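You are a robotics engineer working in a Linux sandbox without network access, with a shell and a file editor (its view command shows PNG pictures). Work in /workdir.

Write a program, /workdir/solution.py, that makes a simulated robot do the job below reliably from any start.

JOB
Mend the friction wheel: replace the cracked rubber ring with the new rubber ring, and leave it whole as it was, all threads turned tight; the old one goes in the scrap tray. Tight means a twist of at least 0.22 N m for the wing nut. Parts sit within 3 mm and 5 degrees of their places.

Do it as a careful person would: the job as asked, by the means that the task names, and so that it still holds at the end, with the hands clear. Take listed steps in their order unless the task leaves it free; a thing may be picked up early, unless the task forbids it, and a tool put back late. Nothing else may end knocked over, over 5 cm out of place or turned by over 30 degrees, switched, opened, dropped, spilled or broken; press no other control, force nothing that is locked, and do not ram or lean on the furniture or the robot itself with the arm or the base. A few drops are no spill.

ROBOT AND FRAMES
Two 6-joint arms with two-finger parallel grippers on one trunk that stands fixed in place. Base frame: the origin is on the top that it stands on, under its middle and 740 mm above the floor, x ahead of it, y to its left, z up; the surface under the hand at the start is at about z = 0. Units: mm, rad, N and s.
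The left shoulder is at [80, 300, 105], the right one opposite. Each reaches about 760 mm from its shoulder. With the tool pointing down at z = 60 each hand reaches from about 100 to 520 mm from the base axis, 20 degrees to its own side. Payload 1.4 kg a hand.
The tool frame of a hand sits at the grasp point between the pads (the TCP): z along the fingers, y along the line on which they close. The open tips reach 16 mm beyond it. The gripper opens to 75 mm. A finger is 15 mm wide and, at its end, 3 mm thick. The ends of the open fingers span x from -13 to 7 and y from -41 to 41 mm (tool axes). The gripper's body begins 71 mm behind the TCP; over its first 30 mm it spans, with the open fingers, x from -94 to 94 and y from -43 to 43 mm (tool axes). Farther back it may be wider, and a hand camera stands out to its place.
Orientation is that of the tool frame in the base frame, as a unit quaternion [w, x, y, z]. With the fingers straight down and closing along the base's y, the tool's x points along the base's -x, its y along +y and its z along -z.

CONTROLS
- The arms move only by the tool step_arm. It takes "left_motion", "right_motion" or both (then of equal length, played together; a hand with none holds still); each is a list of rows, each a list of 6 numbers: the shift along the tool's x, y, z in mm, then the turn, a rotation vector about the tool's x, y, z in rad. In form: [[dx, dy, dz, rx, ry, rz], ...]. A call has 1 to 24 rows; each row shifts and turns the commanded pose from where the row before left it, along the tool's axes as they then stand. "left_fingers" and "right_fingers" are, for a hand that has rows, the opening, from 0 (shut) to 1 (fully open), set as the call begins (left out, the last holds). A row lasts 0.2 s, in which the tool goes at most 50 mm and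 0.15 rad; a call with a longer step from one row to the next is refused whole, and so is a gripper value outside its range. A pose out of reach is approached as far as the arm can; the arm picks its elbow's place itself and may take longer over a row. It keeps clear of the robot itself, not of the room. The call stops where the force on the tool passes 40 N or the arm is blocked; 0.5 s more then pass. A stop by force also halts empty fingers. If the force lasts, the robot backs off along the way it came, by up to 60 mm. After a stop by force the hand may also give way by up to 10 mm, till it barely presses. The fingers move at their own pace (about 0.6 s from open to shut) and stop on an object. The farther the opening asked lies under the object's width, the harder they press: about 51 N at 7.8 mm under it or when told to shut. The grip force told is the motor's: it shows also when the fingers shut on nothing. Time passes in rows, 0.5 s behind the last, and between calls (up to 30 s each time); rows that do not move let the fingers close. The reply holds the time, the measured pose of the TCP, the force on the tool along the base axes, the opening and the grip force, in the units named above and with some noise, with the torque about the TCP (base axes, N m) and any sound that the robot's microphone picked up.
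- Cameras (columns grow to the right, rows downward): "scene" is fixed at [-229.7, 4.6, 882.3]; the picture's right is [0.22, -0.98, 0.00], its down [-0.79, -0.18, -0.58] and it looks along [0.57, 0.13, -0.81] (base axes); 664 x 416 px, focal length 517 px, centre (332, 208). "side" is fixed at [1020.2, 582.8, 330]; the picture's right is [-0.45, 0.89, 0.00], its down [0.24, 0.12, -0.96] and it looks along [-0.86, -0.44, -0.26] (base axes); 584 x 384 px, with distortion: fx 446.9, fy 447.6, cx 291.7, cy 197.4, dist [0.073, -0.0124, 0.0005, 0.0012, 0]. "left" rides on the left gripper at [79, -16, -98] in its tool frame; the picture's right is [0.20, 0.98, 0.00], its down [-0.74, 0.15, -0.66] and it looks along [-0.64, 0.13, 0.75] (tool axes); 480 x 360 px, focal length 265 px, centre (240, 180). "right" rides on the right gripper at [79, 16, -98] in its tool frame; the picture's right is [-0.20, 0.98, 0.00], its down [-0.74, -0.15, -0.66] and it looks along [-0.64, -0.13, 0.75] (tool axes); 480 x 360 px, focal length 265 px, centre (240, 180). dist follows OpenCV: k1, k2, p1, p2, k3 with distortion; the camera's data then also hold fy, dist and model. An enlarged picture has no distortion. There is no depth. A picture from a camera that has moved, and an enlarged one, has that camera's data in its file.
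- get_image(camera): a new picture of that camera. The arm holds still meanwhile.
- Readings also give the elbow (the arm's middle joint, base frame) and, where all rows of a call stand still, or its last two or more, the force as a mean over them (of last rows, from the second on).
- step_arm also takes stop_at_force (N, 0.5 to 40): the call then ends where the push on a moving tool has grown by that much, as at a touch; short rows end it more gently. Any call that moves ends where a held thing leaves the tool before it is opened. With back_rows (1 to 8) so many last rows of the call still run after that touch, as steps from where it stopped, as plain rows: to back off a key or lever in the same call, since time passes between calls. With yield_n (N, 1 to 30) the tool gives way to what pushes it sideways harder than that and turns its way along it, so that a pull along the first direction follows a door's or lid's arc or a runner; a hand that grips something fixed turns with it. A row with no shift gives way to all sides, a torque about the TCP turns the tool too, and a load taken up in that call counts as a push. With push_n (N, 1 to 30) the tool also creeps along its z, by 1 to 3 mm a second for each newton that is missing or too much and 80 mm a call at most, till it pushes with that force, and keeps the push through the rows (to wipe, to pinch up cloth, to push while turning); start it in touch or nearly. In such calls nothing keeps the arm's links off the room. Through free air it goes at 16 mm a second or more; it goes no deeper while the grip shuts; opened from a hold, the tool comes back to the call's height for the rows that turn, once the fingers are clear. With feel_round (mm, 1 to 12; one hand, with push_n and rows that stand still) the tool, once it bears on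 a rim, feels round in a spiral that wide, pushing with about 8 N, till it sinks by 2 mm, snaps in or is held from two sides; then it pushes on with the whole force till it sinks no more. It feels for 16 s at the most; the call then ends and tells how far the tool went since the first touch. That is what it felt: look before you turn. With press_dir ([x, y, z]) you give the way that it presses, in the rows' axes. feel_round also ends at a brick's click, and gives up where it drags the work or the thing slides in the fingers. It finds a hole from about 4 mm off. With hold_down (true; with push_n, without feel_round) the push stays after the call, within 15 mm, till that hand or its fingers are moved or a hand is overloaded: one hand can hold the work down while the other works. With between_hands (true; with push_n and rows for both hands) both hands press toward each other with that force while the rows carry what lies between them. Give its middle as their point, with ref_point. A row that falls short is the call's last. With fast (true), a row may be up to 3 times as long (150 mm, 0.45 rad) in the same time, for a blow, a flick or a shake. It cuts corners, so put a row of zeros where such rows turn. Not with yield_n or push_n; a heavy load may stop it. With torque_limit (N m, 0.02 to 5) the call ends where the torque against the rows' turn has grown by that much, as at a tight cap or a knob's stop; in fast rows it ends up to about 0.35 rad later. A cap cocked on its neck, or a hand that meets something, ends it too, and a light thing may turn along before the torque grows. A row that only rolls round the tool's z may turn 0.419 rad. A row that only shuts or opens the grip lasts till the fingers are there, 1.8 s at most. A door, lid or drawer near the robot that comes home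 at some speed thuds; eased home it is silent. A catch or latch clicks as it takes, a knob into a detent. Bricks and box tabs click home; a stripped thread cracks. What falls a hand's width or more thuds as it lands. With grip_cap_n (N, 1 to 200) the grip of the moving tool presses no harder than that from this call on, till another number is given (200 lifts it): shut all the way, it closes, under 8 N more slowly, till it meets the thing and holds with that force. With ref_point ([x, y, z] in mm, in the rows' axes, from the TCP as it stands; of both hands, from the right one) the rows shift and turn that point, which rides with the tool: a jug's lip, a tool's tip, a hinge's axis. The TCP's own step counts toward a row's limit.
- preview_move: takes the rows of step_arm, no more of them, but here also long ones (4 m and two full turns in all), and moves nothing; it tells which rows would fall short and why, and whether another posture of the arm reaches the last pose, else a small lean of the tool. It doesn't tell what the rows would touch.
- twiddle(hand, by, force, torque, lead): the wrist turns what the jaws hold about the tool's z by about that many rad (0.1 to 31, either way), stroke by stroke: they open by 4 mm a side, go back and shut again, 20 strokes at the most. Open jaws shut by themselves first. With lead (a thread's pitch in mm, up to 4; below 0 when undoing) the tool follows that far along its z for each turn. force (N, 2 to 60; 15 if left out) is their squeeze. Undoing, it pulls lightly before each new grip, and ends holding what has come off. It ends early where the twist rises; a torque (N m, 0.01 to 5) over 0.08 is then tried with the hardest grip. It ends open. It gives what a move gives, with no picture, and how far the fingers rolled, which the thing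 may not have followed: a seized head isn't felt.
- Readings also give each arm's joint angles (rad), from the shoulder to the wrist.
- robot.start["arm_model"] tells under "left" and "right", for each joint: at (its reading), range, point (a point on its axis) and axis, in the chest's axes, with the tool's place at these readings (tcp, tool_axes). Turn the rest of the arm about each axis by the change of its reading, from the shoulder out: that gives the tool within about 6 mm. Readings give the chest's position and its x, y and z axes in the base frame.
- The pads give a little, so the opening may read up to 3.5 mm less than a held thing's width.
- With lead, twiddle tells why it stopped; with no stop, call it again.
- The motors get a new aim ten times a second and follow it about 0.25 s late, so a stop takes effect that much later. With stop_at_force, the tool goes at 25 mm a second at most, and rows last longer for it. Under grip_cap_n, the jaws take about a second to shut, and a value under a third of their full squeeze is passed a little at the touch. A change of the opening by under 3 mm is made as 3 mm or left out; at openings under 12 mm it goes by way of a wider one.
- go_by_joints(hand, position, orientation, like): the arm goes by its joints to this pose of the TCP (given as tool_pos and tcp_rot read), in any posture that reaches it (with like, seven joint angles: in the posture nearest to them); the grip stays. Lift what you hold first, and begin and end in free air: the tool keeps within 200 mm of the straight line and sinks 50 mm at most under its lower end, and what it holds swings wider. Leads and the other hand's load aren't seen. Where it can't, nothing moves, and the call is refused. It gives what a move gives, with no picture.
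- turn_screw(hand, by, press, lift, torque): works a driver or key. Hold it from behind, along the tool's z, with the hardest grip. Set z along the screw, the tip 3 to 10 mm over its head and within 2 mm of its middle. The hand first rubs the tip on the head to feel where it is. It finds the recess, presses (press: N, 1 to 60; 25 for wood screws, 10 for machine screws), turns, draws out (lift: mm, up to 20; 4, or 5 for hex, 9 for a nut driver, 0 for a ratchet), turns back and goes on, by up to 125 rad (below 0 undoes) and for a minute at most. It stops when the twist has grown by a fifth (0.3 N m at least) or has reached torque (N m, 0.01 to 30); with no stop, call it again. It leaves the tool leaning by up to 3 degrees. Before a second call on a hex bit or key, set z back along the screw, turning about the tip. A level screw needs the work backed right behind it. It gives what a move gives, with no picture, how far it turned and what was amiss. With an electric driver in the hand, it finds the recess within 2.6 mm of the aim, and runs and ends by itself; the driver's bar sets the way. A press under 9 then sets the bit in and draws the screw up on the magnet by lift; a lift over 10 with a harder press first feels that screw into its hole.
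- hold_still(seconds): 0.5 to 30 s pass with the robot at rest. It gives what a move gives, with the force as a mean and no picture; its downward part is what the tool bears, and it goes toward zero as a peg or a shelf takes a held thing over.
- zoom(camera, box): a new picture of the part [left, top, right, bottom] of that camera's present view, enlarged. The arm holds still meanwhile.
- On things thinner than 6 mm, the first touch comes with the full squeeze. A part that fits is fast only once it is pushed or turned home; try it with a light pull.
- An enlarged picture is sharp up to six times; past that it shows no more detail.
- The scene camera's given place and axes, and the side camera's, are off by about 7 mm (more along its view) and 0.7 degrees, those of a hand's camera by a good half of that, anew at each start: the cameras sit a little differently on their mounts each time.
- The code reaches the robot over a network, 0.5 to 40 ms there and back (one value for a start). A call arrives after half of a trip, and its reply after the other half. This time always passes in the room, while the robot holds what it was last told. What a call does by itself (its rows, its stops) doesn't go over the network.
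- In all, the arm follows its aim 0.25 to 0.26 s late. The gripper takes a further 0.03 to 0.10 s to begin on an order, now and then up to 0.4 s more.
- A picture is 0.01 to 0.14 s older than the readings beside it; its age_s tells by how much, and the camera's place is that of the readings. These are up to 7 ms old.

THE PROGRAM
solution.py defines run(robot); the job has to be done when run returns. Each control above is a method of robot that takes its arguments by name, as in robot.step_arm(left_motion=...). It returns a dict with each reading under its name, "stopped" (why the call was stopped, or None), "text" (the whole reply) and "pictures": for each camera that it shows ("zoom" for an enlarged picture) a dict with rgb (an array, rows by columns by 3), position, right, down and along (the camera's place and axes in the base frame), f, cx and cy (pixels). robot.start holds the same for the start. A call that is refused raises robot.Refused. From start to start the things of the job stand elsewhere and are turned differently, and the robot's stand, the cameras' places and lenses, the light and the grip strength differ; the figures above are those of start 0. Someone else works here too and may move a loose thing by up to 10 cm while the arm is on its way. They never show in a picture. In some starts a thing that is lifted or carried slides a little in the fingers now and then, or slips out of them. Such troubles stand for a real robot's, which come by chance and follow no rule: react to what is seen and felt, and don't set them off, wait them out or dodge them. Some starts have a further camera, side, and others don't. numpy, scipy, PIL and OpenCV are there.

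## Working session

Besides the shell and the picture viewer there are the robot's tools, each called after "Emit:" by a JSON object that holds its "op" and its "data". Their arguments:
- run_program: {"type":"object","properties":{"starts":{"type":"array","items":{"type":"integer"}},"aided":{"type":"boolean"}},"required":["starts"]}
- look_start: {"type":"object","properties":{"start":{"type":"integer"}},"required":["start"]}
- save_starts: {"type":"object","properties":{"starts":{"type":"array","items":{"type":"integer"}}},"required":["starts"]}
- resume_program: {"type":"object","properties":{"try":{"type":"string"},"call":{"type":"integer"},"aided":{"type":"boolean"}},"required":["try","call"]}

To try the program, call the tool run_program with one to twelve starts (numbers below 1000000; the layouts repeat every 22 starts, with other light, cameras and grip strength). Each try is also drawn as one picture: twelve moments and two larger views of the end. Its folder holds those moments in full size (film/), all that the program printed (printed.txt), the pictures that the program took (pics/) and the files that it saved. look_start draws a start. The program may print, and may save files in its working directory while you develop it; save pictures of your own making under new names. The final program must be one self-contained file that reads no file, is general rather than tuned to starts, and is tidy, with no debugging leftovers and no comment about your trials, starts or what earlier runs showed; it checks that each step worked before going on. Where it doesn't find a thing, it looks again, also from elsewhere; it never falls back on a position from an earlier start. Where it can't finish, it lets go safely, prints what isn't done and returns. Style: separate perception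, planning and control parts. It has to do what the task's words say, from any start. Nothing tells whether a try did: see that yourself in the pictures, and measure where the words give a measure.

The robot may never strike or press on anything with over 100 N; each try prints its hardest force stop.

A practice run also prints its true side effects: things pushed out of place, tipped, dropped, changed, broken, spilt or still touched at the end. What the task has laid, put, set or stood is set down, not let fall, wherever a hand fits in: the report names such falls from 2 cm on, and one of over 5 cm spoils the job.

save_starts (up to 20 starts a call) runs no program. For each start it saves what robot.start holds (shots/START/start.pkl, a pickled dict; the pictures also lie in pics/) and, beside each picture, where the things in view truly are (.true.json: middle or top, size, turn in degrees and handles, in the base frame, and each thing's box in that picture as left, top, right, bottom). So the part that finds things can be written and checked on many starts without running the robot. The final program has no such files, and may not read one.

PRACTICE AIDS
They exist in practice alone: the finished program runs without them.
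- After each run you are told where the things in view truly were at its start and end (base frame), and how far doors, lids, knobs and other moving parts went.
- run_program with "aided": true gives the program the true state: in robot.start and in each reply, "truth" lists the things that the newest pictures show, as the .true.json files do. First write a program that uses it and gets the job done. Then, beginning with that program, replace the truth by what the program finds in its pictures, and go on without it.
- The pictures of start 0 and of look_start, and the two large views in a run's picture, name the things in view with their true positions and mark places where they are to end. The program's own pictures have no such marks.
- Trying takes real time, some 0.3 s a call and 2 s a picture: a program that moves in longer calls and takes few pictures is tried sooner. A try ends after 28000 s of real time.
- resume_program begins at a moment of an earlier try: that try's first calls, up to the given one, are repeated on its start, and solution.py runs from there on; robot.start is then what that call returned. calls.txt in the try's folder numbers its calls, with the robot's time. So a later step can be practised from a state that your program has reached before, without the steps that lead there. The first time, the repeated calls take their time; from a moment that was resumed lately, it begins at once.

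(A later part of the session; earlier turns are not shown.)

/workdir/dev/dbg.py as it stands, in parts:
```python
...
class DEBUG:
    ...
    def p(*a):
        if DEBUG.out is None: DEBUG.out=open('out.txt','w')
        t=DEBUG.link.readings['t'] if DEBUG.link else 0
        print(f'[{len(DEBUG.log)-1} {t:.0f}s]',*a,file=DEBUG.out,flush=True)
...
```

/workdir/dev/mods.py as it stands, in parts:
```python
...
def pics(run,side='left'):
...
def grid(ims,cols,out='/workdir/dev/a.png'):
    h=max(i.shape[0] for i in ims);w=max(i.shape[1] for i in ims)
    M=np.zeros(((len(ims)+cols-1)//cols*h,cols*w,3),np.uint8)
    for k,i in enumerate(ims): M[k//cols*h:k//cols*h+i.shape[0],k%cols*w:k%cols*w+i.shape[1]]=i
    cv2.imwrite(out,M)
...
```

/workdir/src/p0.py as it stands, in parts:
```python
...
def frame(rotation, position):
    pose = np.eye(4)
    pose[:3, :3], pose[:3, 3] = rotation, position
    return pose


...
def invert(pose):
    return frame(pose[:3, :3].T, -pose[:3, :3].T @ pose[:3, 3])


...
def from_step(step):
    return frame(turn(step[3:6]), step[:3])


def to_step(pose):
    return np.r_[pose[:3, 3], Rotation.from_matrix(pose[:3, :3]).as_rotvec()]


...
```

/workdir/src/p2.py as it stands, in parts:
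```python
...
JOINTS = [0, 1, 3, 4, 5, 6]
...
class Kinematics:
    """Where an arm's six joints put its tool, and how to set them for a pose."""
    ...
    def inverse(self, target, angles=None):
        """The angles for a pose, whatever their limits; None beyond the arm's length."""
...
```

View /workdir/dev/a.png

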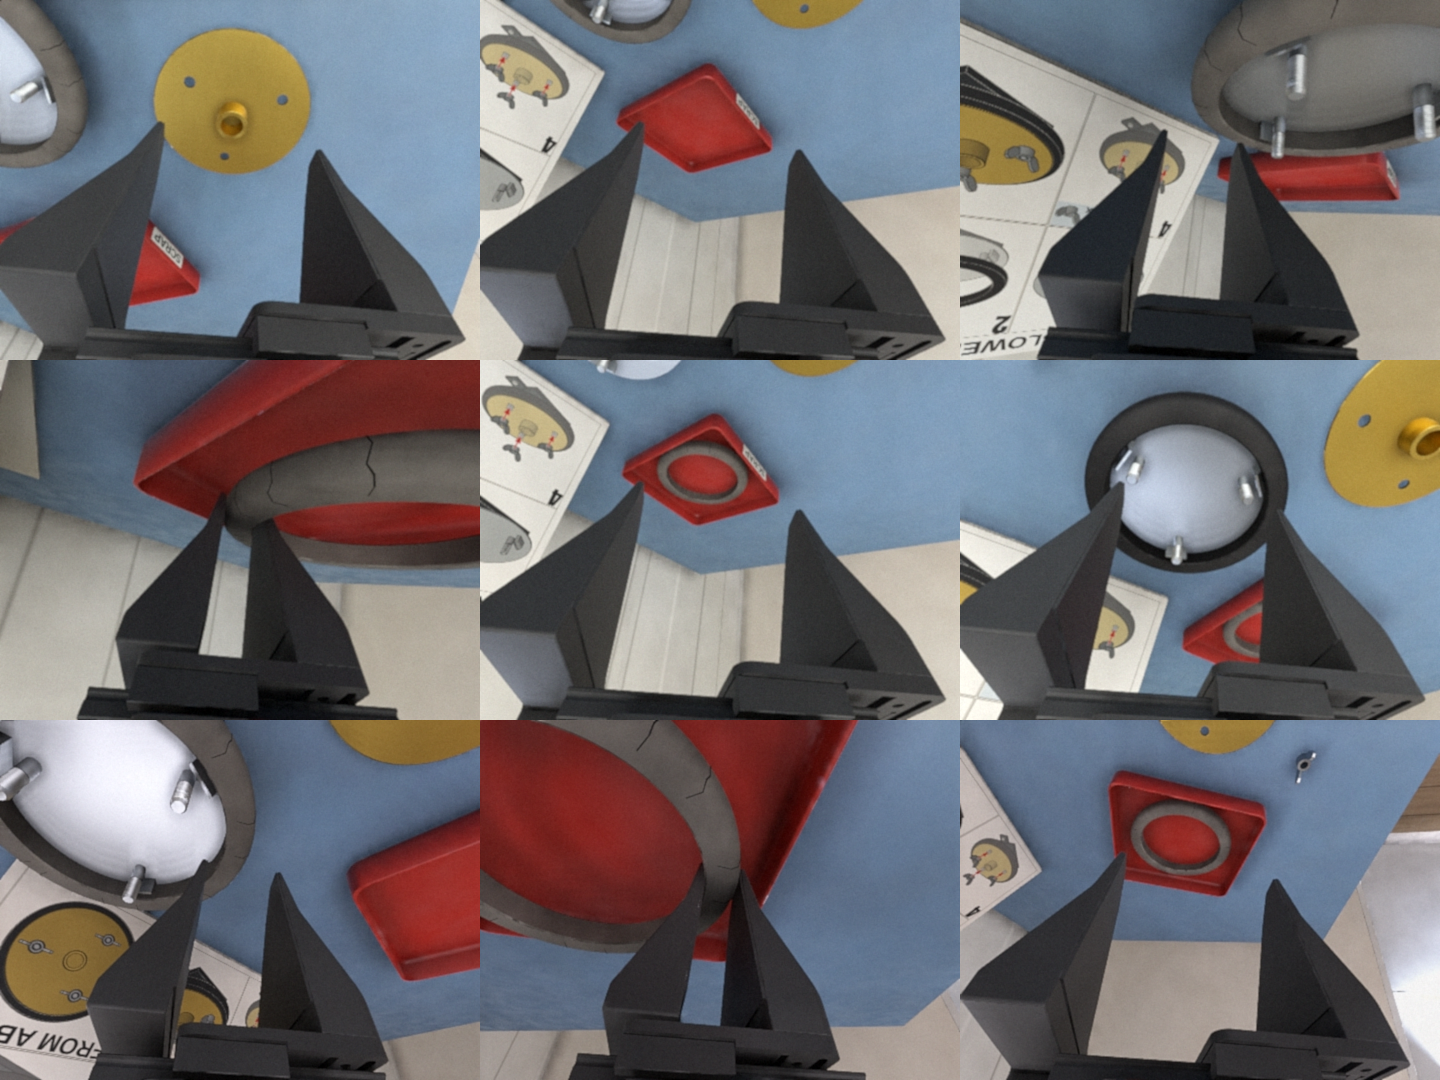

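```bash
cd /workdir && cat > dev/t_a.py <<'E'
exec(open('/workdir/dev/mods.py').read())
ims=[]
for run in ('017_start2','017_start11','017_start13','017_start20'):
    P=pics(run)
    L=pickle.load(open(f'/workdir/runs/{run}/log.pkl','rb'))
    last=[r['truth'] for _,_,r in L if r.get('truth')][-1]
    print(run,len(L),[(t['centre'],t['yaw'],t['tilt'],t.get('size')) for t in last if t['name']=='wing nut'],[ (p.index,round(p.focal)) for p in P[-6:]])
    ims+= [p.rgb[...,::-1] for p in P[-3:]]
grid(ims,3)
print([t for t in last if t['name']=='wing nut'][0])
E
python dev/t_a.py; cat dev/wing.py | head -30
```

```text
017_start2 179 [([246.0, 117.0, 55.0], 42.0, 99, [36.0, 17.0, 20.0]), ([340.0, 116.0, 59.0], -135.0, 0, [36.0, 17.0, 20.0]), ([268.0, 256.0, 10.0], -34.0, 0, [36.0, 17.0, 20.0])] [(145, 1147), (147, 1107), (155, 1098), (157, 1085), (165, 1147), (167, 1107)]
017_start11 127 [([301.0, 131.0, 59.0], -135.0, 0, [36.0, 17.0, 20.0]), ([376.0, 151.0, 59.0], -135.0, 0, [36.0, 17.0, 20.0]), ([351.0, 198.0, 55.0], -93.0, 119, [36.0, 17.0, 20.0])] [(95, 1085), (97, 1070), (104, 1098), (106, 1070), (113, 1098), (115, 1061)]
017_start13 238 [([351.0, 90.0, 55.0], 99.0, 99, [36.0, 17.0, 20.0]), ([411.0, 116.0, 59.0], -135.0, 0, [36.0, 17.0, 20.0]), ([235.0, 120.0, 10.0], -40.0, 0, [36.0, 17.0, 20.0])] [(217, 849), (220, 265), (222, 876), (225, 265), (228, 845), (231, 265)]
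017_start20 233 [([355.0, 88.0, 55.0], 76.0, 99, [36.0, 17.0, 20.0]), ([411.0, 116.0, 59.0], -135.0, 0, [36.0, 17.0, 20.0]), ([365.0, 262.0, 10.0], 173.0, 0, [36.0, 17.0, 20.0])] [(198, 1123), (200, 1107), (208, 1137), (210, 1107), (219, 1137), (221, 1110)]
{'name': 'wing nut', 'centre': [355.0, 88.0, 55.0], 'size': [36.0, 17.0, 20.0], 'yaw': 76.0, 'tilt': 99, 'foot_top_z': [42.0, 69.0]}
import pickle,sys
sys.path.insert(0,'dev')
from head import *
from vis0 import *
O=pickle.load(open('dev/poses.pkl','rb'))
pics=[]
for run in ['005_start14','005_start4','005_start1','005_start21']:
    L=pickle.load(open(f'runs/{run}/log.pkl','rb'))
    pics+=[list(r['pictures'].values())[0] for n,k,r in L if n in('zoom','get_image')][12:]
C=[]
for o,p in zip(O,pics):
    if o[6]!='zoom': continue
    T=o[5];c=inv(T)[:3,3]
    for k in range(3):
        s=np.array([45*np.cos(k*2.0944),45*np.sin(k*2.0944),50]);d=c-s
        uv=pix(p,ap(T,s+[0,0,10]))
        if 40<uv[0]<440 and 40<uv[1]<320 and (uv[1]<190 or uv[0]<130 or uv[0]>350): C.append((abs(d[1])/np.linalg.norm(d),T,p,s,np.sign(d[1])))
C.sort(key=lambda c:-c[0]);ims=[]
for sc,T,p,s,sg in C[:12:3]:
    X,Z=np.meshgrid(np.arange(-24,24,1/14),np.arange(26,-4,-1/14))
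    P=np.stack([X,X*0+1.5*sg,Z],-1)+s
    uv=pix(p,ap(T,P)).astype(np.float32)
    im=cv2.remap(p['rgb'][:,:,::-1],uv[...,0],uv[...,1],cv2.INTER_CUBIC)
    for x in range(-20,24,5): cv2.line(im,((x+24)*14,0),((x+24)*14,600),(0,0,255) if x==0 else (0,160,0),1)
    for z in range(0,26,5): cv2.line(im,(0,(26-z)*14),(700,(26-z)*14),(0,0,255) if z==0 else (0,160,0),1)
    ims.append(im);print(sc)
cv2.imwrite('dev/a.png',np.vstack([np.hstack(ims[:2]),np.hstack(ims[2:4])]))
```

View /workdir/dev/a.png

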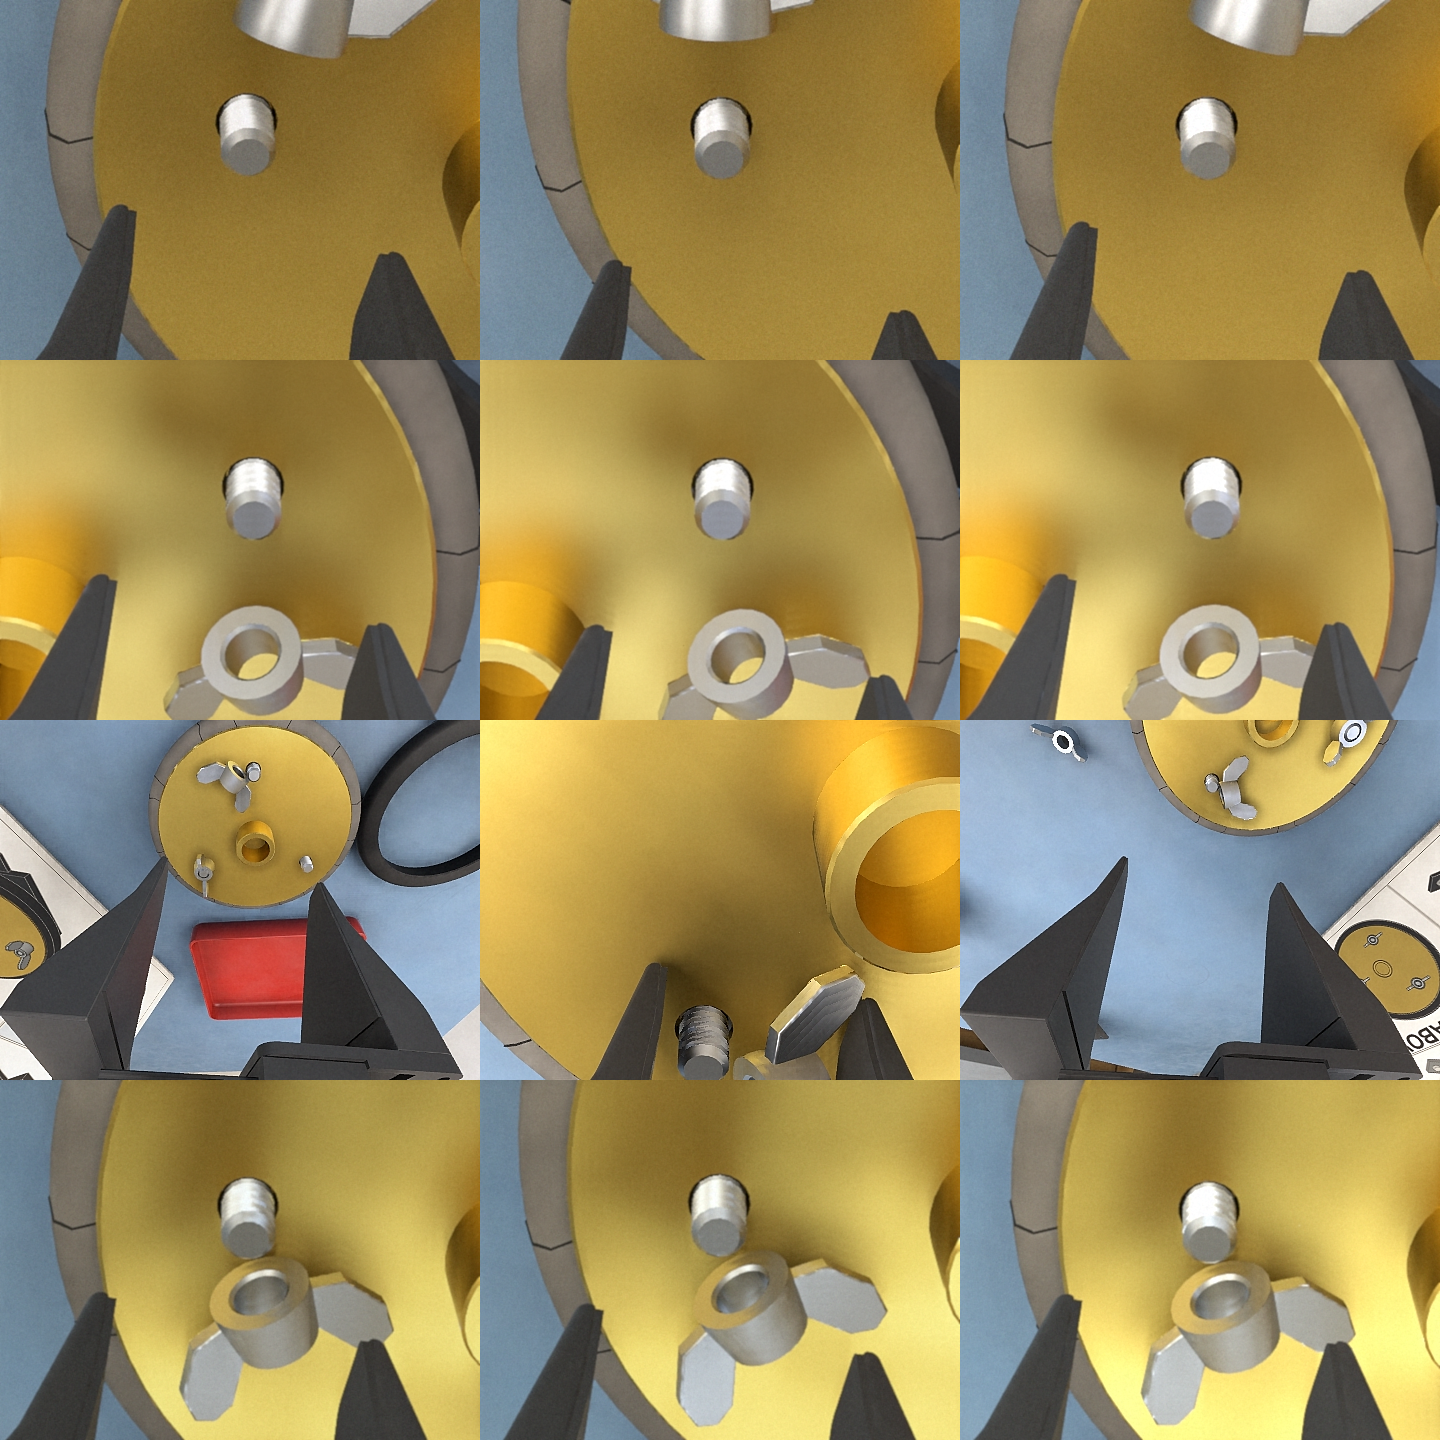

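```bash
cd /workdir && grep -v '  ~' runs/018_start13/out.txt | sed -n '/lay the cracked/,$p' | cut -c1-260 | head -24; python - <<'E'
import pickle
S=pickle.load(open('/workdir/shots/13/start.pkl','rb'))
print(S['arm_model']['left']['range'])
E
```

```text
[214 450s] ===== lay the cracked ring in the scrap tray (ck 10)
[218 456s] locate tray 0.97 [485.3 300.8   0. ] yaw 44 tilt 0.2 [([514, 309, 15], -135.0, 0)]
[218 456s] plan old ring (0.0, 1, 0, 0) roll 0
[220 459s] close [337.4 122.8  30. ] yaw -32 tilt 0.5 [([368, 127, 38], -135.0, 0)]
[227 466s] ring up  o 15.0 F [ 0.9 -0.4 -1.3] T 0.03 p [373.6 181.1  80.7] h -12 [([371, 126, 68], -132.0, 0)]
[230 471s] refit [ 0.4  0.3  0.9 -0.1  0.7 -0. ]
[230 471s] tray None [([514, 309, 15], -135.0, 0)]
[232 476s] TEXT ['left hand out of reach, approached as far as the arm can: row 13 (row 13: joint 4 at its end (1 is at the shoulder); short by 29.0 mm and 0.017 rad)'] 75.0
[235 477s] locate tray 0.67 [484.3 300.8   0.2] yaw 44 tilt 0.6 [([514, 309, 15], -135.0, 0)]
[237 481s] refit None
[248 490s] put old ring gap 17.7  o 75.0 F [2.3 0.2 6.5] T 0.01 p [481.1 367.9  40.4] h -10 [([560, 317, 32], -99.0, 16)]
[248 490s] MISSED the old ring didn't go down into its place
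[250 492s] TEXT ['left hand out of reach, approached as far as the arm can: row 1 (row 1: joint 4 at its end (1 is at the shoulder); short by 6.0 mm and 0.035 rad)'] 75.0
[250 492s] MISSED the arm was held up: out of reach
[251 493s] TEXT ['left hand out of reach, approached as far as the arm can: row 1 (row 1: joint 4 at its end (1 is at the shoulder); short by 8.0 mm and 0.0 rad)'] 75.0
[252 494s] TEXT ['left hand out of reach, approached as far as the arm can: row 1 (row 1: joint 4 at its end (1 is at the shoulder); short by 18.0 mm and 0.087 rad)'] 75.0
[252 494s] MISSED the arm was held up: out of reach
[254 496s] TEXT ['left hand out of reach, approached as far as the arm can: row 1 (row 1: joint 4 at its end (1 is at the shoulder); short by 14.0 mm and 0.087 rad)'] 75.0
[254 496s] MISSED the arm was held up: out of reach
[255 496s] TEXT ['left hand out of reach, approached as far as the arm can: row 1 (row 1: joint 4 at its end (1 is at the shoulder); short by 11.0 mm and 0.07 rad)'] 75.0
[255 496s] MISSED the arm was held up: out of reach
[256 497s] TEXT ['left hand out of reach, approached as far as the arm can: row 1 (row 1: joint 4 at its end (1 is at the shoulder); short by 10.0 mm and 0.07 rad)'] 75.0
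[256 497s] MISSED the arm was held up: out of reach
[256 497s] FAILED the arm was held up: out of reach
[[-2.58309, 3.01942], [-1.53589, 2.05949], [0.0, 0.0], [0.03491, 3.05433], [-1.53589, 1.53589], [0.03491, 3.10669], [-2.05949, 2.05949]]
```

```bash
cd /workdir && python - <<'E'
import pickle,numpy as np,glob
np.set_printoptions(precision=2,suppress=True,linewidth=200)
L=pickle.load(open('runs/018_start13/log.pkl','rb'))
for i in list(range(228,238))+list(range(247,257)):
    c,a,r=L[i]
    print(i,c,len(a.get('left_motion',[])),r.get('left_tool_pos'),r.get('left_joint angles'))
print(L[232][2]['text'])
for f in sorted(glob.glob('runs/018_start*/out.txt')):
    print(f,[l[:130] for l in open(f) if 'TEXT' in l and 'left the tool' not in l][:4])
    ck=pickle.load(open(f.replace('out.txt','ck_10.pkl'),'rb'))
    print('   ',np.degrees(ck['arm']['offsets']))
E
```

```text
228 step_arm 3 [401.5, 176.2, 98.1] [0.374, 0.429, 0.0, 1.396, 1.216, 1.576, -0.195]
229 step_arm 14 [509.4, 382.2, 65.5] [-0.164, 0.88, 0.0, 0.789, 1.361, 1.573, -0.171]
230 get_image 0 None None
231 step_arm 4 [554.2, 390.2, 103.2] [-0.166, 0.899, 0.0, 0.609, 1.312, 1.573, -0.169]
232 step_arm 15 [344.5, 320.6, 239.6] [-0.08, 0.033, 0.0, 1.312, 1.489, 1.548, -0.038]
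233 get_image 0 None None
234 step_arm 3 [362.7, 303.1, 200.2] [-0.017, 0.129, 0.0, 1.368, 1.429, 1.553, -0.017]
235 get_image 0 None None
236 step_arm 13 [498.8, 378.2, 56.5] [-0.162, 0.86, 0.0, 0.862, 1.346, 1.564, -0.166]
237 get_image 0 None None
247 step_arm 1 [506.1, 380.3, 41.5] [-0.162, 0.878, 0.0, 0.888, 1.286, 1.569, -0.175]
248 step_arm 1 [506.0, 380.6, 41.2] [-0.162, 0.873, 0.0, 0.899, 1.279, 1.569, -0.175]
249 step_arm 6 [552.8, 388.0, 99.5] [-0.162, 0.901, 0.0, 0.618, 1.312, 1.569, -0.171]
250 step_arm 6 [546.0, 386.8, 95.7] [-0.162, 0.901, 0.0, 0.63, 1.333, 1.569, -0.171]
251 step_arm 2 [548.4, 387.7, 100.9] [-0.162, 0.895, 0.0, 0.621, 1.328, 1.569, -0.171]
252 step_arm 6 [540.1, 385.8, 99.2] [-0.162, 0.881, 0.0, 0.653, 1.342, 1.569, -0.171]
253 step_arm 2 [533.1, 384.0, 101.6] [-0.161, 0.859, 0.0, 0.681, 1.351, 1.571, -0.169]
254 step_arm 6 [532.4, 384.9, 101.2] [-0.162, 0.859, 0.0, 0.682, 1.353, 1.571, -0.171]
255 step_arm 6 [529.9, 384.6, 101.4] [-0.162, 0.853, 0.0, 0.691, 1.356, 1.571, -0.171]
256 step_arm 6 [524.8, 384.3, 100.5] [-0.164, 0.843, 0.0, 0.714, 1.361, 1.571, -0.171]
t: 475.7
left_tool_pos: [344.5, 320.6, 239.6]
left_tcp_rot: [0.153, -0.019, 0.988, -0.002]
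left_contact_force: [0.4, 0.2, 0.8]
left_wrist_torque: [0.0, -0.02, -0.01]
left_opening: 75.0
left_finger_force: 0.0
left_joint angles: [-0.08, 0.033, 0.0, 1.312, 1.489, 1.548, -0.038]
left_elbow: [89.0, 302.1, 369.0]
left hand out of reach, approached as far as the arm can: row 13 (row 13: joint 4 at its end (1 is at the shoulder); short by 29.0 mm and 0.017 rad)
right_tool_pos: [259.0, -300.2, 259.9]
right_tcp_rot: [0.298, -0.001, 0.955, -0.001]
right_contact_force: [-0.1, 0.2, -0.1]
right_wrist_torque: [-0.01, 0.03, -0.01]
right_opening: 75.0
right_finger_force: 0.0
right_joint angles: [0.002, -0.503, 0.0, 1.695, 1.344, 1.573, -0.002]
right_elbow: [-47.0, -300.3, 336.0]
left joints allow a turn about the tool's z of: [2.094, -2.269]
chest position: [0.1, -0.1, 105.2]
chest axes: [[1.0, 0.0, 0.0], [0.0, 1.0, 0.0], [0.0, 0.0, 1.0]]
runs/018_start0/out.txt []
    [ 0.09 -0.33  1.68  3.42  0.67 -2.72]
runs/018_start1/out.txt []
    [-0.58 -0.68 -0.22 -1.51 -0.66 -1.5 ]
runs/018_start11/out.txt []
    [ 0.59 -1.04  1.29  0.83  1.47 -3.8 ]
runs/018_start13/out.txt ["[232 476s] TEXT ['left hand out of reach, approached as far as the arm can: row 13 (row 13: joint 4 at its end (1 is at the should", "[250 492s] TEXT ['left hand out of reach, approached as far as the arm can: row 1 (row 1: joint 4 at its end (1 is at the shoulder", "[251 493s] TEXT ['left hand out of reach, approached as far as the arm can: row 1 (row 1: joint 4 at its end (1 is at the shoulder", "[252 494s] TEXT ['left hand out of reach, approached as far as the arm can: row 1 (row 1: joint 4 at its end (1 is at the shoulder"]
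    [ 1.25 -0.73  2.32  4.23  0.65  1.41]
runs/018_start2/out.txt []
    [ 0.39 -0.76  0.34 -0.69  0.48  0.91]
runs/018_start20/out.txt []
    [-0.08 -0.74  1.02  0.78 -0.45  2.67]
runs/018_start21/out.txt []
    [-0.59 -0.46  0.19 -2.03 -1.15  1.29]
runs/018_start3/out.txt []
    [-0.71 -1.1   1.11 -0.64 -0.99 -0.62]
runs/018_start4/out.txt []
    [-1.   -0.88  0.4  -2.23 -1.66 -0.17]
runs/018_start6/out.txt []
    [-0.8  -0.81  1.18 -0.27 -1.56 -0.88]
runs/018_start8/out.txt []
    [ 1.   -0.74  1.1   1.1   1.6  -1.41]
runs/018_start9/out.txt []
    [-0.8  -0.75  0.82 -0.93 -1.37 -2.21]
```

```bash
cd /workdir && python - <<'E'
exec(open('dev/mods.py').read())
L=pickle.load(open('runs/018_start13/log.pkl','rb'))
def rp(r):
    w,x,y,z=r['left_tcp_rot'];return frame(Rotation.from_quat([x,y,z,w]).as_matrix(),r['left_tool_pos'])
C=rp(L[0][2])
for i,(c,a,r) in enumerate(L):
    for row in a.get('left_motion',[]): C=C@from_step(np.array(row))
    if 'left_tool_pos' in r and r.get('stopped') and 'left_motion' in a: C=rp(r)
    if 'left_motion' in a and (i>205 or i%12==0): print(i,len(a['left_motion']),C[:3,3],to_step(invert(rp(r))@C)*[1,1,1,57,57,57],r['left_joint angles'][3:5])
print(np.array(L[231][1]['left_motion']))
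E
```

```text
48 15 [353.64 154.28  69.29] [-0.56 -0.8   2.66  0.11  0.14  0.12] [1.873, 1.016]
60 15 [354.79 153.06  72.01] [-0.35  2.07  1.51  0.21  0.03 -0.27] [1.876, 1.018]
72 2 [356.52 162.33 108.07] [ 0.22 -0.25 -4.17 -0.16  0.35 -0.43] [1.763, 1.14]
84 7 [343.49 363.48  93.52] [-1.23  1.22 -4.36 -0.96 -0.28 -0.17] [1.775, 1.119]
96 5 [331.48  72.7   75.48] [ 1.    1.3   1.16  0.33 -0.32 -0.05] [1.791, 1.033]
108 15 [332.11  73.29  71.6 ] [ 0.85  0.23  1.41  0.26 -0.13 -0.09] [1.754, 1.04]
120 15 [331.18  74.35  74.79] [-0.53  1.03  2.34  0.36 -0.14 -0.01] [1.754, 1.051]
132 1 [276.24 408.02  14.5 ] [ 0.66  1.03  2.35  0.03  0.32 -0.44] [2.178, 0.812]
156 13 [412.49 103.58  89.88] [ -0.57  -4.36 -14.48   1.48   0.37  -0.67] [1.471, 1.143]
168 13 [412.25 104.18  93.13] [ -0.26  -4.44 -18.18   2.02   0.15  -0.85] [1.459, 1.155]
180 1 [392.48 427.16  33.79] [ 1.37  2.76 -0.43  0.15  0.28 -0.75] [1.611, 0.986]
192 5 [389.8  429.08 101.27] [ 3.11  3.17 -7.01 -0.21 -0.29 -0.66] [1.428, 1.203]
204 1 [195.25  18.16  43.21] [-0.68  2.15 -5.09 -0.25  0.04 -0.38] [1.852, 0.913]
206 1 [195.48  18.7   36.12] [-1.38  1.19 -4.82 -0.21 -0.12 -0.38] [1.871, 0.888]
207 1 [195.22  18.27  32.57] [-0.58  0.92 -4.24 -0.24  0.04 -0.38] [1.878, 0.874]
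208 1 [194.83  18.3   29.02] [-0.59  1.   -3.29 -0.24  0.04 -0.38] [1.885, 0.866]
209 1 [194.7   18.25  25.47] [ 0.08  0.69  0.02 -0.18  0.13 -0.38] [1.885, 0.864]
210 1 [194.42  18.3   21.92] [ 0.6   0.7   3.23 -0.18  0.13 -0.38] [1.887, 0.862]
211 2 [194.42  18.3   21.92] [-2.33  0.37  1.41 -0.05 -0.5  -0.58] [1.894, 0.862]
212 7 [193.26  20.74 101.57] [ 0.03 -1.01 -5.7  -0.08 -0.34 -0.48] [1.677, 1.14]
213 3 [173.42  58.57 128.12] [ 1.25  0.27 -3.17  0.1  -0.01 -0.64] [1.759, 1.223]
215 13 [302.73 308.78 242.75] [ 1.37  0.46 -1.29 -0.27  0.19 -1.18] [1.534, 1.407]
217 3 [339.16 307.13 235.08] [ 2.49  0.83 -1.46 -0.14  0.7  -0.7 ] [1.417, 1.401]
219 10 [402.38 178.47  86.77] [-0.08  0.55 -0.97 -0.17 -0.02 -0.15] [1.433, 1.176]
221 5 [402.43 176.64  52.51] [ 2.01 -0.11  0.89 -0.41 -0.08 -0.24] [1.534, 1.051]
222 1 [401.66 176.62  51.  ] [ 0.69 -0.91 -2.99 -0.32 -0.36 -0.33] [1.555, 1.03]
223 1 [401.75 175.62  53.88] [ 0.15  0.06 -5.02 -0.43 -0.59 -0.37] [1.555, 1.033]
224 1 [402.39 175.92  56.14] [ 2.31  0.46 -4.3  -0.48 -0.24 -0.55] [1.545, 1.035]
225 1 [401.29 177.16  55.82] [ 1.3   0.26 -3.86 -0.29 -0.44 -0.58] [1.552, 1.037]
226 3 [401.29 177.16  55.82] [-0.43  0.68 -3.68 -0.14 -0.72 -0.73] [1.552, 1.044]
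227 5 [400.17 177.36  91.  ] [ 1.25 -0.56 -8.28 -0.1  -0.61 -0.59] [1.45, 1.157]
228 3 [399.65 177.46 106.43] [ 1.41  0.27 -8.5  -0.11 -0.61 -0.7 ] [1.396, 1.216]
229 14 [502.91 383.71  71.33] [ 5.83  1.58 -6.48  0.62  0.58 -0.85] [0.789, 1.361]
231 4 [502.06 383.84 107.94] [ 47.99  -5.73 -21.11   2.33  10.72  -0.57] [0.609, 1.312]
232 15 [290.09 304.38 274.67] [ 41.84 -14.54 -49.92   1.58   1.12   1.24] [1.312, 1.489]
234 3 [320.31 288.14 236.28] [ 33.64 -15.6  -44.13   1.06  -0.93   1.52] [1.368, 1.429]
236 13 [460.45 358.54  98.47] [ 35.06 -19.55 -44.81   0.73  -1.47   1.66] [0.862, 1.346]
238 1 [466.93 360.88  99.21] [ 32.96 -18.82 -43.73   0.6   -1.42   1.7 ] [0.848, 1.337]
239 1 [468.4  361.66  98.18] [ 32.34 -19.18 -42.25   0.46  -1.11   1.86] [0.845, 1.333]
240 1 [469.12 361.51  96.66] [ 34.32 -20.08 -41.73   0.51  -0.89   1.53] [0.826, 1.339]
241 1 [467.58 360.94  95.67] [ 33.79 -20.31 -42.68   0.62  -1.33   1.18] [0.831, 1.342]
242 1 [467.97 360.67  92.19] [ 31.49 -18.77 -44.54   0.49  -2.13   1.07] [0.852, 1.333]
243 1 [469.51 361.31  88.69] [ 31.97 -20.17 -41.39   0.62  -1.56   1.29] [0.85, 1.325]
244 1 [470.03 360.9   85.21] [ 31.88 -20.35 -41.32   0.62  -1.68   1.18] [0.86, 1.314]
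245 1 [470.42 360.64  81.72] [ 32.15 -20.84 -41.34   0.62  -1.56   1.29] [0.873, 1.299]
246 1 [470.5  360.25  78.23] [ 31.97 -21.12 -39.36   0.62  -1.68   1.18] [0.874, 1.297]
247 1 [470.73 359.96  74.73] [ 32.01 -20.32 -36.49   0.61  -1.45   1.06] [0.888, 1.286]
248 1 [470.92 360.27  71.23] [ 31.98 -20.28 -33.34   0.62  -1.33   1.18] [0.899, 1.279]
249 6 [467.94 360.43 139.38] [ 68.54 -25.54 -64.83   2.6    9.21   1.29] [0.618, 1.312]
250 6 [435.83 356.46 106.65] [102.58 -30.24 -41.73   3.59  15.31   1.11] [0.63, 1.333]
251 2 [437.85 356.87 115.71] [101.19 -30.18 -47.34   3.83  16.23   1.22] [0.621, 1.328]
252 6 [386.14 349.55  92.51] [149.84 -37.18 -35.03   5.44  25.71   0.97] [0.653, 1.342]
253 2 [388.36 349.95  97.65] [140.74 -34.87 -33.19   5.43  24.91   0.99] [0.681, 1.351]
254 6 [344.1  344.3   75.65] [188.43 -41.8  -22.44   6.88  33.69   0.94] [0.682, 1.353]
255 6 [300.95 338.    60.09] [231.62 -48.96 -15.81   8.46  41.78   0.78] [0.691, 1.356]
256 6 [257.77 331.43  49.11] [271.16 -55.78 -10.14   9.74  48.84   0.58] [0.714, 1.361]
257 1 [255.25 330.98  46.79] [264.6  -54.47  -0.81   9.37  46.9    0.59] [0.752, 1.37]
258 1 [255.45 330.97  40.97] [269.76 -55.08   1.16   9.61  47.93   0.6 ] [0.74, 1.363]
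259 1 [254.48 330.98  36.61] [270.44 -55.74   3.04   9.49  47.36   0.6 ] [0.74, 1.363]
260 1 [253.57 330.64  32.25] [271.67 -55.27   6.15   9.37  46.78   0.6 ] [0.742, 1.361]
261 1 [252.54 330.71  27.94] [273.28 -55.78   7.16   9.33  46.45   0.73] [0.74, 1.358]
262 1 [251.37 330.27  23.92] [274.51 -56.56   9.49   9.25  46.1    0.61] [0.738, 1.358]
263 1 [250.18 329.93  19.91] [273.47 -56.09  12.93   9.2   45.31   0.77] [0.747, 1.36]
264 1 [249.6  329.63  15.11] [275.67 -56.59  13.87   9.12  45.07   0.64] [0.744, 1.354]
265 1 [248.48 329.57  10.93] [277.02 -57.17  16.74   9.08  44.85   0.76] [0.744, 1.354]
266 1 [247.42 329.02   6.79] [279.95 -57.07  16.75   9.04  44.61   0.52] [0.735, 1.351]
267 1 [245.64 329.4    3.34] [279.24 -57.59  20.6    8.87  43.82   0.65] [0.742, 1.351]
268 1 [244.57 328.94  -0.81] [280.47 -57.58  21.85   8.87  43.7    0.66] [0.744, 1.349]
269 1 [243.46 328.73  -4.98] [281.04 -57.79  24.64   8.71  43.14   0.77] [0.744, 1.347]
270 1 [242.47 328.21  -9.24] [281.66 -58.12  27.1    8.64  42.8    0.64] [0.745, 1.346]
271 1 [241.49 328.02 -13.61] [283.03 -58.78  29.29   8.59  42.46   0.78] [0.742, 1.344]
272 1 [240.4  327.35 -17.74] [286.96 -59.96  28.31   8.59  42.58   0.77] [0.73, 1.339]
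273 1 [238.6  326.58 -20.91] [287.63 -60.23  30.01   8.51  42.11   0.65] [0.733, 1.339]
274 1 [236.95 326.26 -24.38] [286.5  -60.3   33.68   8.35  41.32   0.78] [0.74, 1.34]
275 1 [235.83 325.62 -28.56] [287.66 -60.65  35.9    8.39  41.09   0.68] [0.742, 1.337]
276 1 [235.63 325.57 -32.96] [288.38 -60.32  36.38   8.19  40.02   0.8 ] [0.744, 1.328]
277 1 [234.35 325.32 -36.97] [289.55 -60.64  40.75   8.19  39.8    0.82] [0.745, 1.33]
278 1 [233.98 325.18 -41.19] [291.08 -61.55  42.78   8.26  39.3    0.86] [0.756, 1.318]
279 2 [233.98 325.18 -41.19] [290.99 -61.35  42.79   8.26  39.3    0.86] [0.756, 1.319]
280 6 [280.76 334.33  17.4 ] [290.13 -58.01 -17.36   9.66  48.83   0.71] [0.572, 1.307]
281 16 [129.43 275.57 235.86] [142.92 -28.66 -78.37   8.19  40.54  -0.07] [1.744, 1.442]
282 7 [217.3  292.65 328.53] [ 20.69  -9.97 -68.9    6.86  39.13  -4.08] [1.557, 1.368]
[[ -0.79   0.12 -11.91   0.     0.     0.  ]
 [ -0.72   0.11 -11.87   0.     0.     0.  ]
 [ -1.31   0.2  -12.73  -0.01  -0.03   0.  ]
 [  0.     0.     0.     0.     0.     0.  ]]
```

```bash
cd /workdir && python - <<'E'
exec(open('dev/mods.py').read())
np.set_printoptions(precision=3)
L=pickle.load(open('runs/018_start13/log.pkl','rb'))
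S=L[0][2]
K=Kinematics(S['arm_model']['left'],frame(np.array(S["chest axes"]).T,S["chest position"]))
def rp(r):
    w,x,y,z=r['left_tcp_rot'];return frame(Rotation.from_quat([x,y,z,w]).as_matrix(),r['left_tool_pos'])
C=rp(L[0][2])
for i,(c,a,r) in enumerate(L[:250]):
    for row in a.get('left_motion',[]): C=C@from_step(np.array(row))
    if 'left_tool_pos' in r and r.get('stopped') and 'left_motion' in a: C=rp(r)
    if 'left_motion' in a and (i in(217,228,229,231,232,234,236,248,249)):
        q=np.array(r['left_joint angles'])[JOINTS]
        print(i,'cmd',K.inverse(C,q),'read',q,'ik(read)',K.inverse(rp(r),q),r['left_contact_force'],r['left_wrist_torque'],r['t'])
print(L[231][2]['text'])
E
```

```text
217 cmd [-0.031 -0.039  1.412  1.419  1.559 -0.016] read [-0.026 -0.04   1.417  1.401  1.559 -0.023] ik(read) [-0.027 -0.041  1.419  1.402  1.557 -0.024] [-1.9, -0.1, -2.0] [-0.06, -0.09, -0.06] 455.6
228 cmd [ 0.371  0.409  1.392  1.23   1.575 -0.187] read [ 0.374  0.429  1.396  1.216  1.576 -0.195] ik(read) [ 0.373  0.429  1.398  1.215  1.576 -0.197] [0.2, -0.3, -1.5] [0.06, -0.05, -0.02] 467.5
229 cmd [-0.174  0.862  0.799  1.381  1.562 -0.167] read [-0.164  0.88   0.789  1.361  1.573 -0.171] ik(read) [-0.164  0.878  0.792  1.359  1.572 -0.172] [1.3, 1.1, -0.7] [0.11, -0.04, 0.01] 470.9
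231 cmd [-0.174  0.865  0.642  1.505  1.563 -0.167] read [-0.166  0.899  0.609  1.312  1.573 -0.169] ik(read) [-0.165  0.897  0.611  1.31   1.574 -0.168] [-4.9, -0.7, -4.7] [0.19, -0.47, 0.01] 472.5
232 cmd [-0.043 -0.074  1.253  1.676  1.532 -0.025] read [-0.08   0.033  1.312  1.489  1.548 -0.038] ik(read) [-0.08   0.034  1.313  1.488  1.548 -0.038] [0.4, 0.2, 0.8] [0.0, -0.02, -0.01] 475.7
234 cmd [0.028 0.004 1.351 1.553 1.544 0.001] read [-0.017  0.129  1.368  1.429  1.553 -0.017] ik(read) [-0.018  0.129  1.371  1.426  1.553 -0.018] [-0.5, 1.0, 0.0] [0.01, 0.03, 0.02] 477.2
236 cmd [-0.136  0.618  1.107  1.319  1.55  -0.169] read [-0.162  0.86   0.862  1.346  1.564 -0.166] ik(read) [-0.163  0.858  0.868  1.342  1.565 -0.166] [1.6, 0.8, 0.7] [-0.02, 0.02, 0.01] 481.0
248 cmd [-0.134  0.647  1.168  1.214  1.558 -0.166] read [-0.162  0.873  0.899  1.279  1.569 -0.175] ik(read) [-0.163  0.873  0.9    1.278  1.569 -0.175] [2.3, 0.2, 6.5] [-0.23, 0.01, 0.01] 489.6
249 cmd [-0.135  0.64   0.903  1.455  1.558 -0.167] read [-0.162  0.901  0.618  1.312  1.569 -0.171] ik(read) [-0.162  0.901  0.618  1.313  1.57  -0.17 ] [-4.5, -1.0, -3.4] [0.1, -0.49, 0.02] 491.4
t: 472.5
left_tool_pos: [554.2, 390.2, 103.2]
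left_tcp_rot: [0.158, 0.001, 0.987, 0.028]
left_contact_force: [-4.9, -0.7, -4.7]
left_wrist_torque: [0.19, -0.47, 0.01]
left_opening: 14.7
left_finger_force: 58.2
left_joint angles: [-0.166, 0.899, 0.0, 0.609, 1.312, 1.573, -0.169]
left_elbow: [283.1, 336.9, 270.1]
right_tool_pos: [259.0, -300.2, 259.9]
right_tcp_rot: [0.298, -0.001, 0.955, -0.001]
right_contact_force: [0.3, -0.2, 0.0]
right_wrist_torque: [0.02, 0.02, 0.02]
right_opening: 75.0
right_finger_force: 0.1
right_joint angles: [0.0, -0.503, 0.0, 1.695, 1.344, 1.573, -0.002]
right_elbow: [-47.0, -300.3, 336.0]
left joints allow a turn about the tool's z of: [1.92, -2.269]
chest position: [0.1, -0.1, 105.2]
chest axes: [[1.0, 0.0, 0.0], [0.0, 1.0, 0.0], [0.0, 0.0, 1.0]]
```

View /workdir/runs/018_start13/film.png

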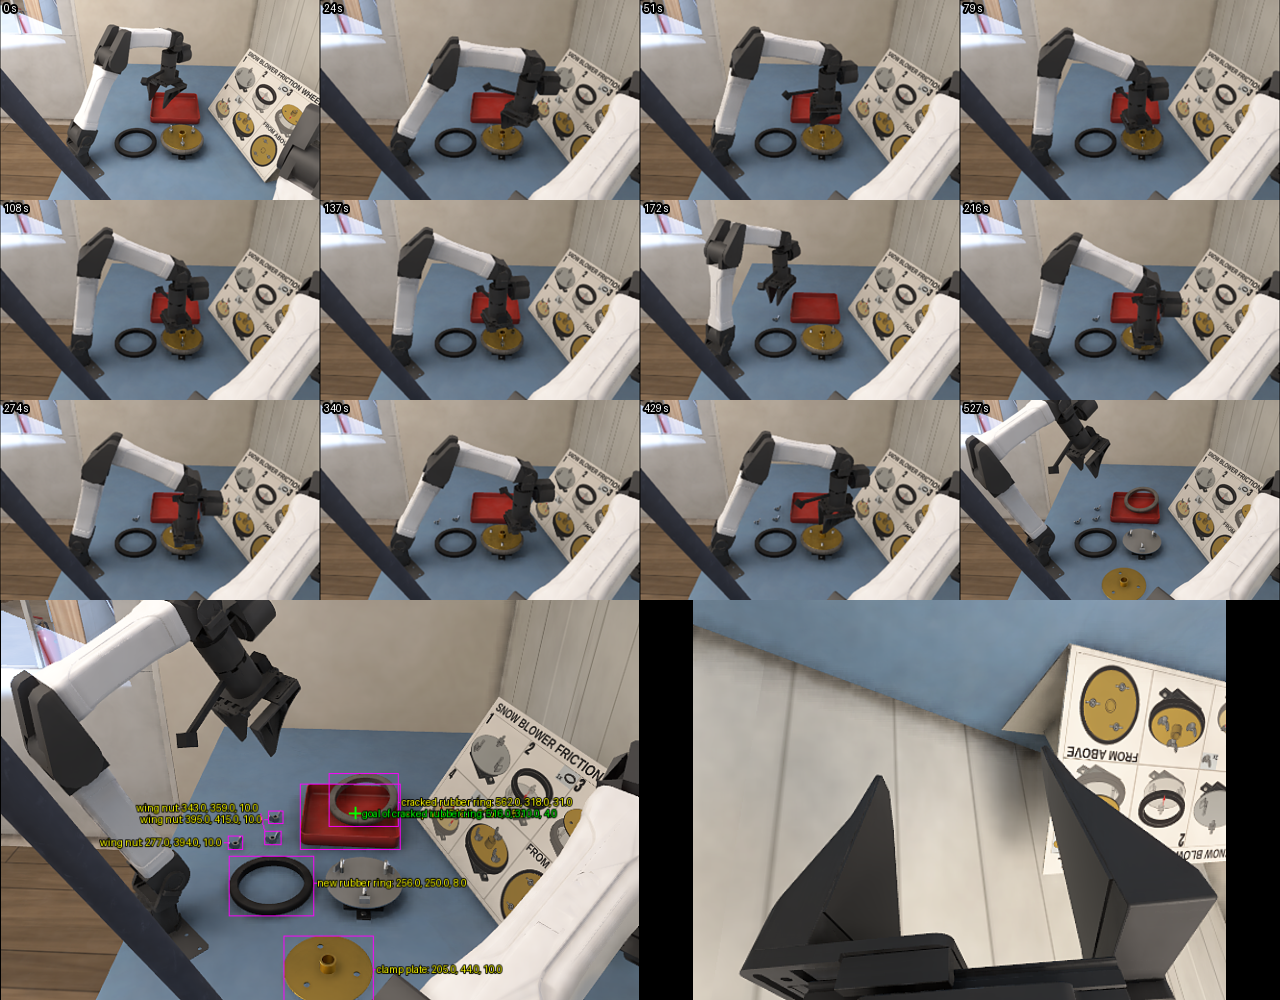

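```bash
cd /workdir && cat > dev/t_lag.py <<'E'
exec(open('/workdir/dev/mods.py').read())
np.set_printoptions(precision=2)
def rp(r,s):
    w,x,y,z=r[s+'_tcp_rot'];return frame(Rotation.from_quat([x,y,z,w]).as_matrix(),r[s+'_tool_pos'])
rows=[]
for f in sorted(glob.glob('/workdir/runs/%s*/log.pkl'%sys.argv[1])):
    L=pickle.load(open(f,'rb'));S=L[0][2]
    if 'arm_model' not in S: continue
    for s in('left','right'):
        K=Kinematics(S['arm_model'][s],frame(np.array(S["chest axes"]).T,S["chest position"]))
        C=rp(S,s)
        for i,(c,a,r) in enumerate(L):
            if s+'_motion' not in a: continue
            for row in a[s+'_motion']: C=C@from_step(np.array(row))
            if r.get('stopped'): C=rp(r,s)
            q=np.array(r[s+'_joint angles'])[JOINTS];k=K.inverse(C,q)
            if 'out of reach' in r['text']: print(f[14:-8],s,i,'OUT',q);break
            if k is None: print(f[14:-8],s,i,'none',q);continue
            rows.append(np.r_[q,k-q])
            if abs(k-q)[3]>0.06: print(f[14:-8],s,i,q,k-q,r[s+'_wrist_torque'])
rows=np.array(rows)
for e in np.arange(0.3,2.4,0.15):
    m=(rows[:,2]>e)&(rows[:,2]<e+.15)
    if m.any(): print('elbow %.2f'%e,m.sum(),'max pitch %.3f'%rows[m,3].max())
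E
python dev/t_lag.py 01[678] | tail -50
```

```text
018_start20 left 383 [ 0.36  0.51  1.49  1.12  1.58 -0.22] [ 0.02  0.01  0.04 -0.06 -0.01  0.02] [-0.01, 0.32, 0.01]
018_start3 left 215 [-0.63  0.04  2.23  0.89  1.59  0.01] [ 0.    0.02  0.05 -0.07 -0.01  0.01] [0.03, 0.03, 0.0]
018_start3 left 254 [-0.29  1.01  0.61  1.28  1.66  0.22] [ 0.   -0.05  0.09 -0.06 -0.01  0.01] [0.06, 0.04, 0.02]
018_start3 left 256 [-0.29  1.03  0.38  1.43  1.66  0.22] [-0.   -0.1   0.2  -0.12 -0.01  0.01] [0.07, 0.02, 0.02]
018_start3 left 259 [-0.28  0.97  0.65  1.25  1.66  0.23] [ 0.   -0.05  0.1  -0.07 -0.    0.01] [-0.02, 0.03, 0.0]
018_start3 left 277 [-0.29  1.03  0.43  1.39  1.67  0.24] [ 0.   -0.09  0.18 -0.1  -0.    0.  ] [0.02, -0.01, -0.03]
018_start3 left 278 [-0.29  0.99  0.46  1.37  1.67  0.24] [ 0.   -0.07  0.15 -0.09 -0.    0.01] [0.04, -0.03, 0.01]
018_start3 left 357 [0.06 0.1  1.93 1.12 1.58 1.79] [ 0.01  0.01  0.05 -0.06 -0.01  0.01] [0.04, 0.04, 0.01]
018_start3 left 358 [0.06 0.09 1.94 1.11 1.58 1.79] [ 0.01  0.02  0.05 -0.07 -0.01  0.01] [0.06, 0.17, -0.02]
018_start4 left 213 [-0.11  1.07  0.57  0.91  1.55 -0.05] [-0.01  0.07 -0.14  0.07  0.   -0.01] [-0.07, -0.04, -0.03]
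018_start4 left 215 none [-0.12  1.07  0.43  0.99  1.55 -0.05]
018_start4 left 218 [-0.16  1.03  0.62  0.91  1.42 -0.22] [-0.01  0.08 -0.14  0.08 -0.   -0.01] [0.01, -0.05, -0.02]
018_start4 left 220 [-0.15  1.09  0.58  0.92  1.41 -0.21] [-0.01  0.04 -0.11  0.07 -0.   -0.01] [0.0, -0.05, -0.03]
018_start4 left 236 none [-0.15  1.14  0.33  1.09  1.42 -0.21]
018_start4 left 237 none [-0.15  1.09  0.39  1.05  1.41 -0.21]
018_start6 left 265 [-0.04  1.04  0.39  1.17  1.67  0.13] [-0.01 -0.06  0.13 -0.06  0.   -0.  ] [0.05, 0.05, -0.01]
018_start8 left 126 [0.52 0.3  1.91 0.89 1.55 0.03] [-0.    0.    0.05 -0.07 -0.   -0.  ] [0.05, -0.02, 0.02]
018_start8 left 178 [0.56 0.04 2.23 0.84 1.54 0.02] [ 0.    0.01  0.04 -0.06  0.01  0.01] [0.04, 0.04, 0.03]
018_start8 left 212 [0.09 1.07 0.51 1.02 1.6  0.14] [-0.01 -0.09  0.14 -0.1  -0.   -0.  ] [-0.08, 0.02, 0.01]
018_start8 left 214 [0.09 1.04 0.42 1.08 1.59 0.14] [-0.01 -0.1   0.17 -0.11  0.   -0.  ] [-0.11, 0.01, 0.01]
018_start8 left 219 [0.08 1.05 0.56 0.96 1.61 0.13] [-0.01 -0.05  0.1  -0.06 -0.    0.01] [-0.04, 0.0, -0.06]
018_start8 left 220 [0.08 1.05 0.57 0.96 1.6  0.13] [-0.01 -0.05  0.1  -0.06 -0.    0.01] [0.01, 0.02, 0.01]
018_start8 left 221 [0.08 1.05 0.55 0.97 1.61 0.13] [-0.01 -0.06  0.12 -0.07 -0.    0.01] [-0.03, 0.02, -0.04]
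018_start8 left 222 [0.08 1.05 0.58 0.95 1.61 0.13] [-0.01 -0.06  0.11 -0.07 -0.    0.01] [-0.06, 0.05, -0.03]
018_start8 left 223 [0.08 1.05 0.58 0.94 1.61 0.13] [-0.01 -0.06  0.12 -0.08 -0.    0.01] [-0.01, 0.01, 0.02]
018_start8 left 224 [0.08 1.04 0.62 0.92 1.61 0.14] [-0.01 -0.05  0.11 -0.07 -0.    0.  ] [-0.08, 0.09, -0.01]
018_start8 left 225 [0.09 1.04 0.45 1.05 1.61 0.13] [-0.01 -0.07  0.13 -0.08 -0.    0.01] [0.0, 0.02, -0.04]
018_start8 left 236 [0.09 1.07 0.35 1.1  1.61 0.13] [-0.01 -0.11  0.22 -0.12 -0.    0.  ] [0.01, -0.04, 0.04]
018_start8 left 244 [0.08 1.05 0.42 1.06 1.6  0.13] [-0.01 -0.08  0.16 -0.09 -0.    0.  ] [-0.01, 0.0, -0.02]
018_start8 left 251 [0.08 1.04 0.59 0.94 1.6  0.13] [-0.01 -0.05  0.1  -0.06 -0.01  0.  ] [0.0, 0.01, -0.01]
018_start8 left 258 [0.08 1.05 0.57 0.96 1.6  0.13] [-0.   -0.05  0.09 -0.06 -0.    0.01] [0.01, 0.04, -0.03]
018_start8 left 259 [0.08 1.05 0.57 0.96 1.6  0.13] [-0.01 -0.06  0.1  -0.07 -0.    0.01] [-0.01, 0.0, 0.0]
018_start8 left 260 [0.08 1.04 0.6  0.94 1.6  0.13] [-0.01 -0.05  0.09 -0.06 -0.    0.01] [-0.01, 0.0, -0.05]
018_start8 left 264 [0.09 1.01 0.47 1.03 1.6  0.13] [-0.01 -0.06  0.12 -0.07 -0.    0.01] [-0.03, 0.07, -0.01]
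018_start8 left 267 [0.08 1.04 0.56 0.97 1.6  0.13] [-0.01 -0.03  0.08 -0.06  0.    0.01] [-0.01, 0.04, -0.01]
018_start8 left 279 [0.08 1.1  0.36 1.11 1.61 0.14] [-0.   -0.09  0.16 -0.1  -0.    0.  ] [0.04, -0.01, 0.0]
elbow 0.30 12 max pitch 1.429
elbow 0.45 54 max pitch 1.449
elbow 0.60 126 max pitch 1.524
elbow 0.75 248 max pitch 1.538
elbow 0.90 250 max pitch 1.508
elbow 1.05 351 max pitch 1.497
elbow 1.20 246 max pitch 1.443
elbow 1.35 991 max pitch 1.524
elbow 1.50 1109 max pitch 1.515
elbow 1.65 948 max pitch 1.424
elbow 1.80 1052 max pitch 1.482
elbow 1.95 515 max pitch 1.347
elbow 2.10 237 max pitch 1.360
elbow 2.25 4 max pitch 0.998
```

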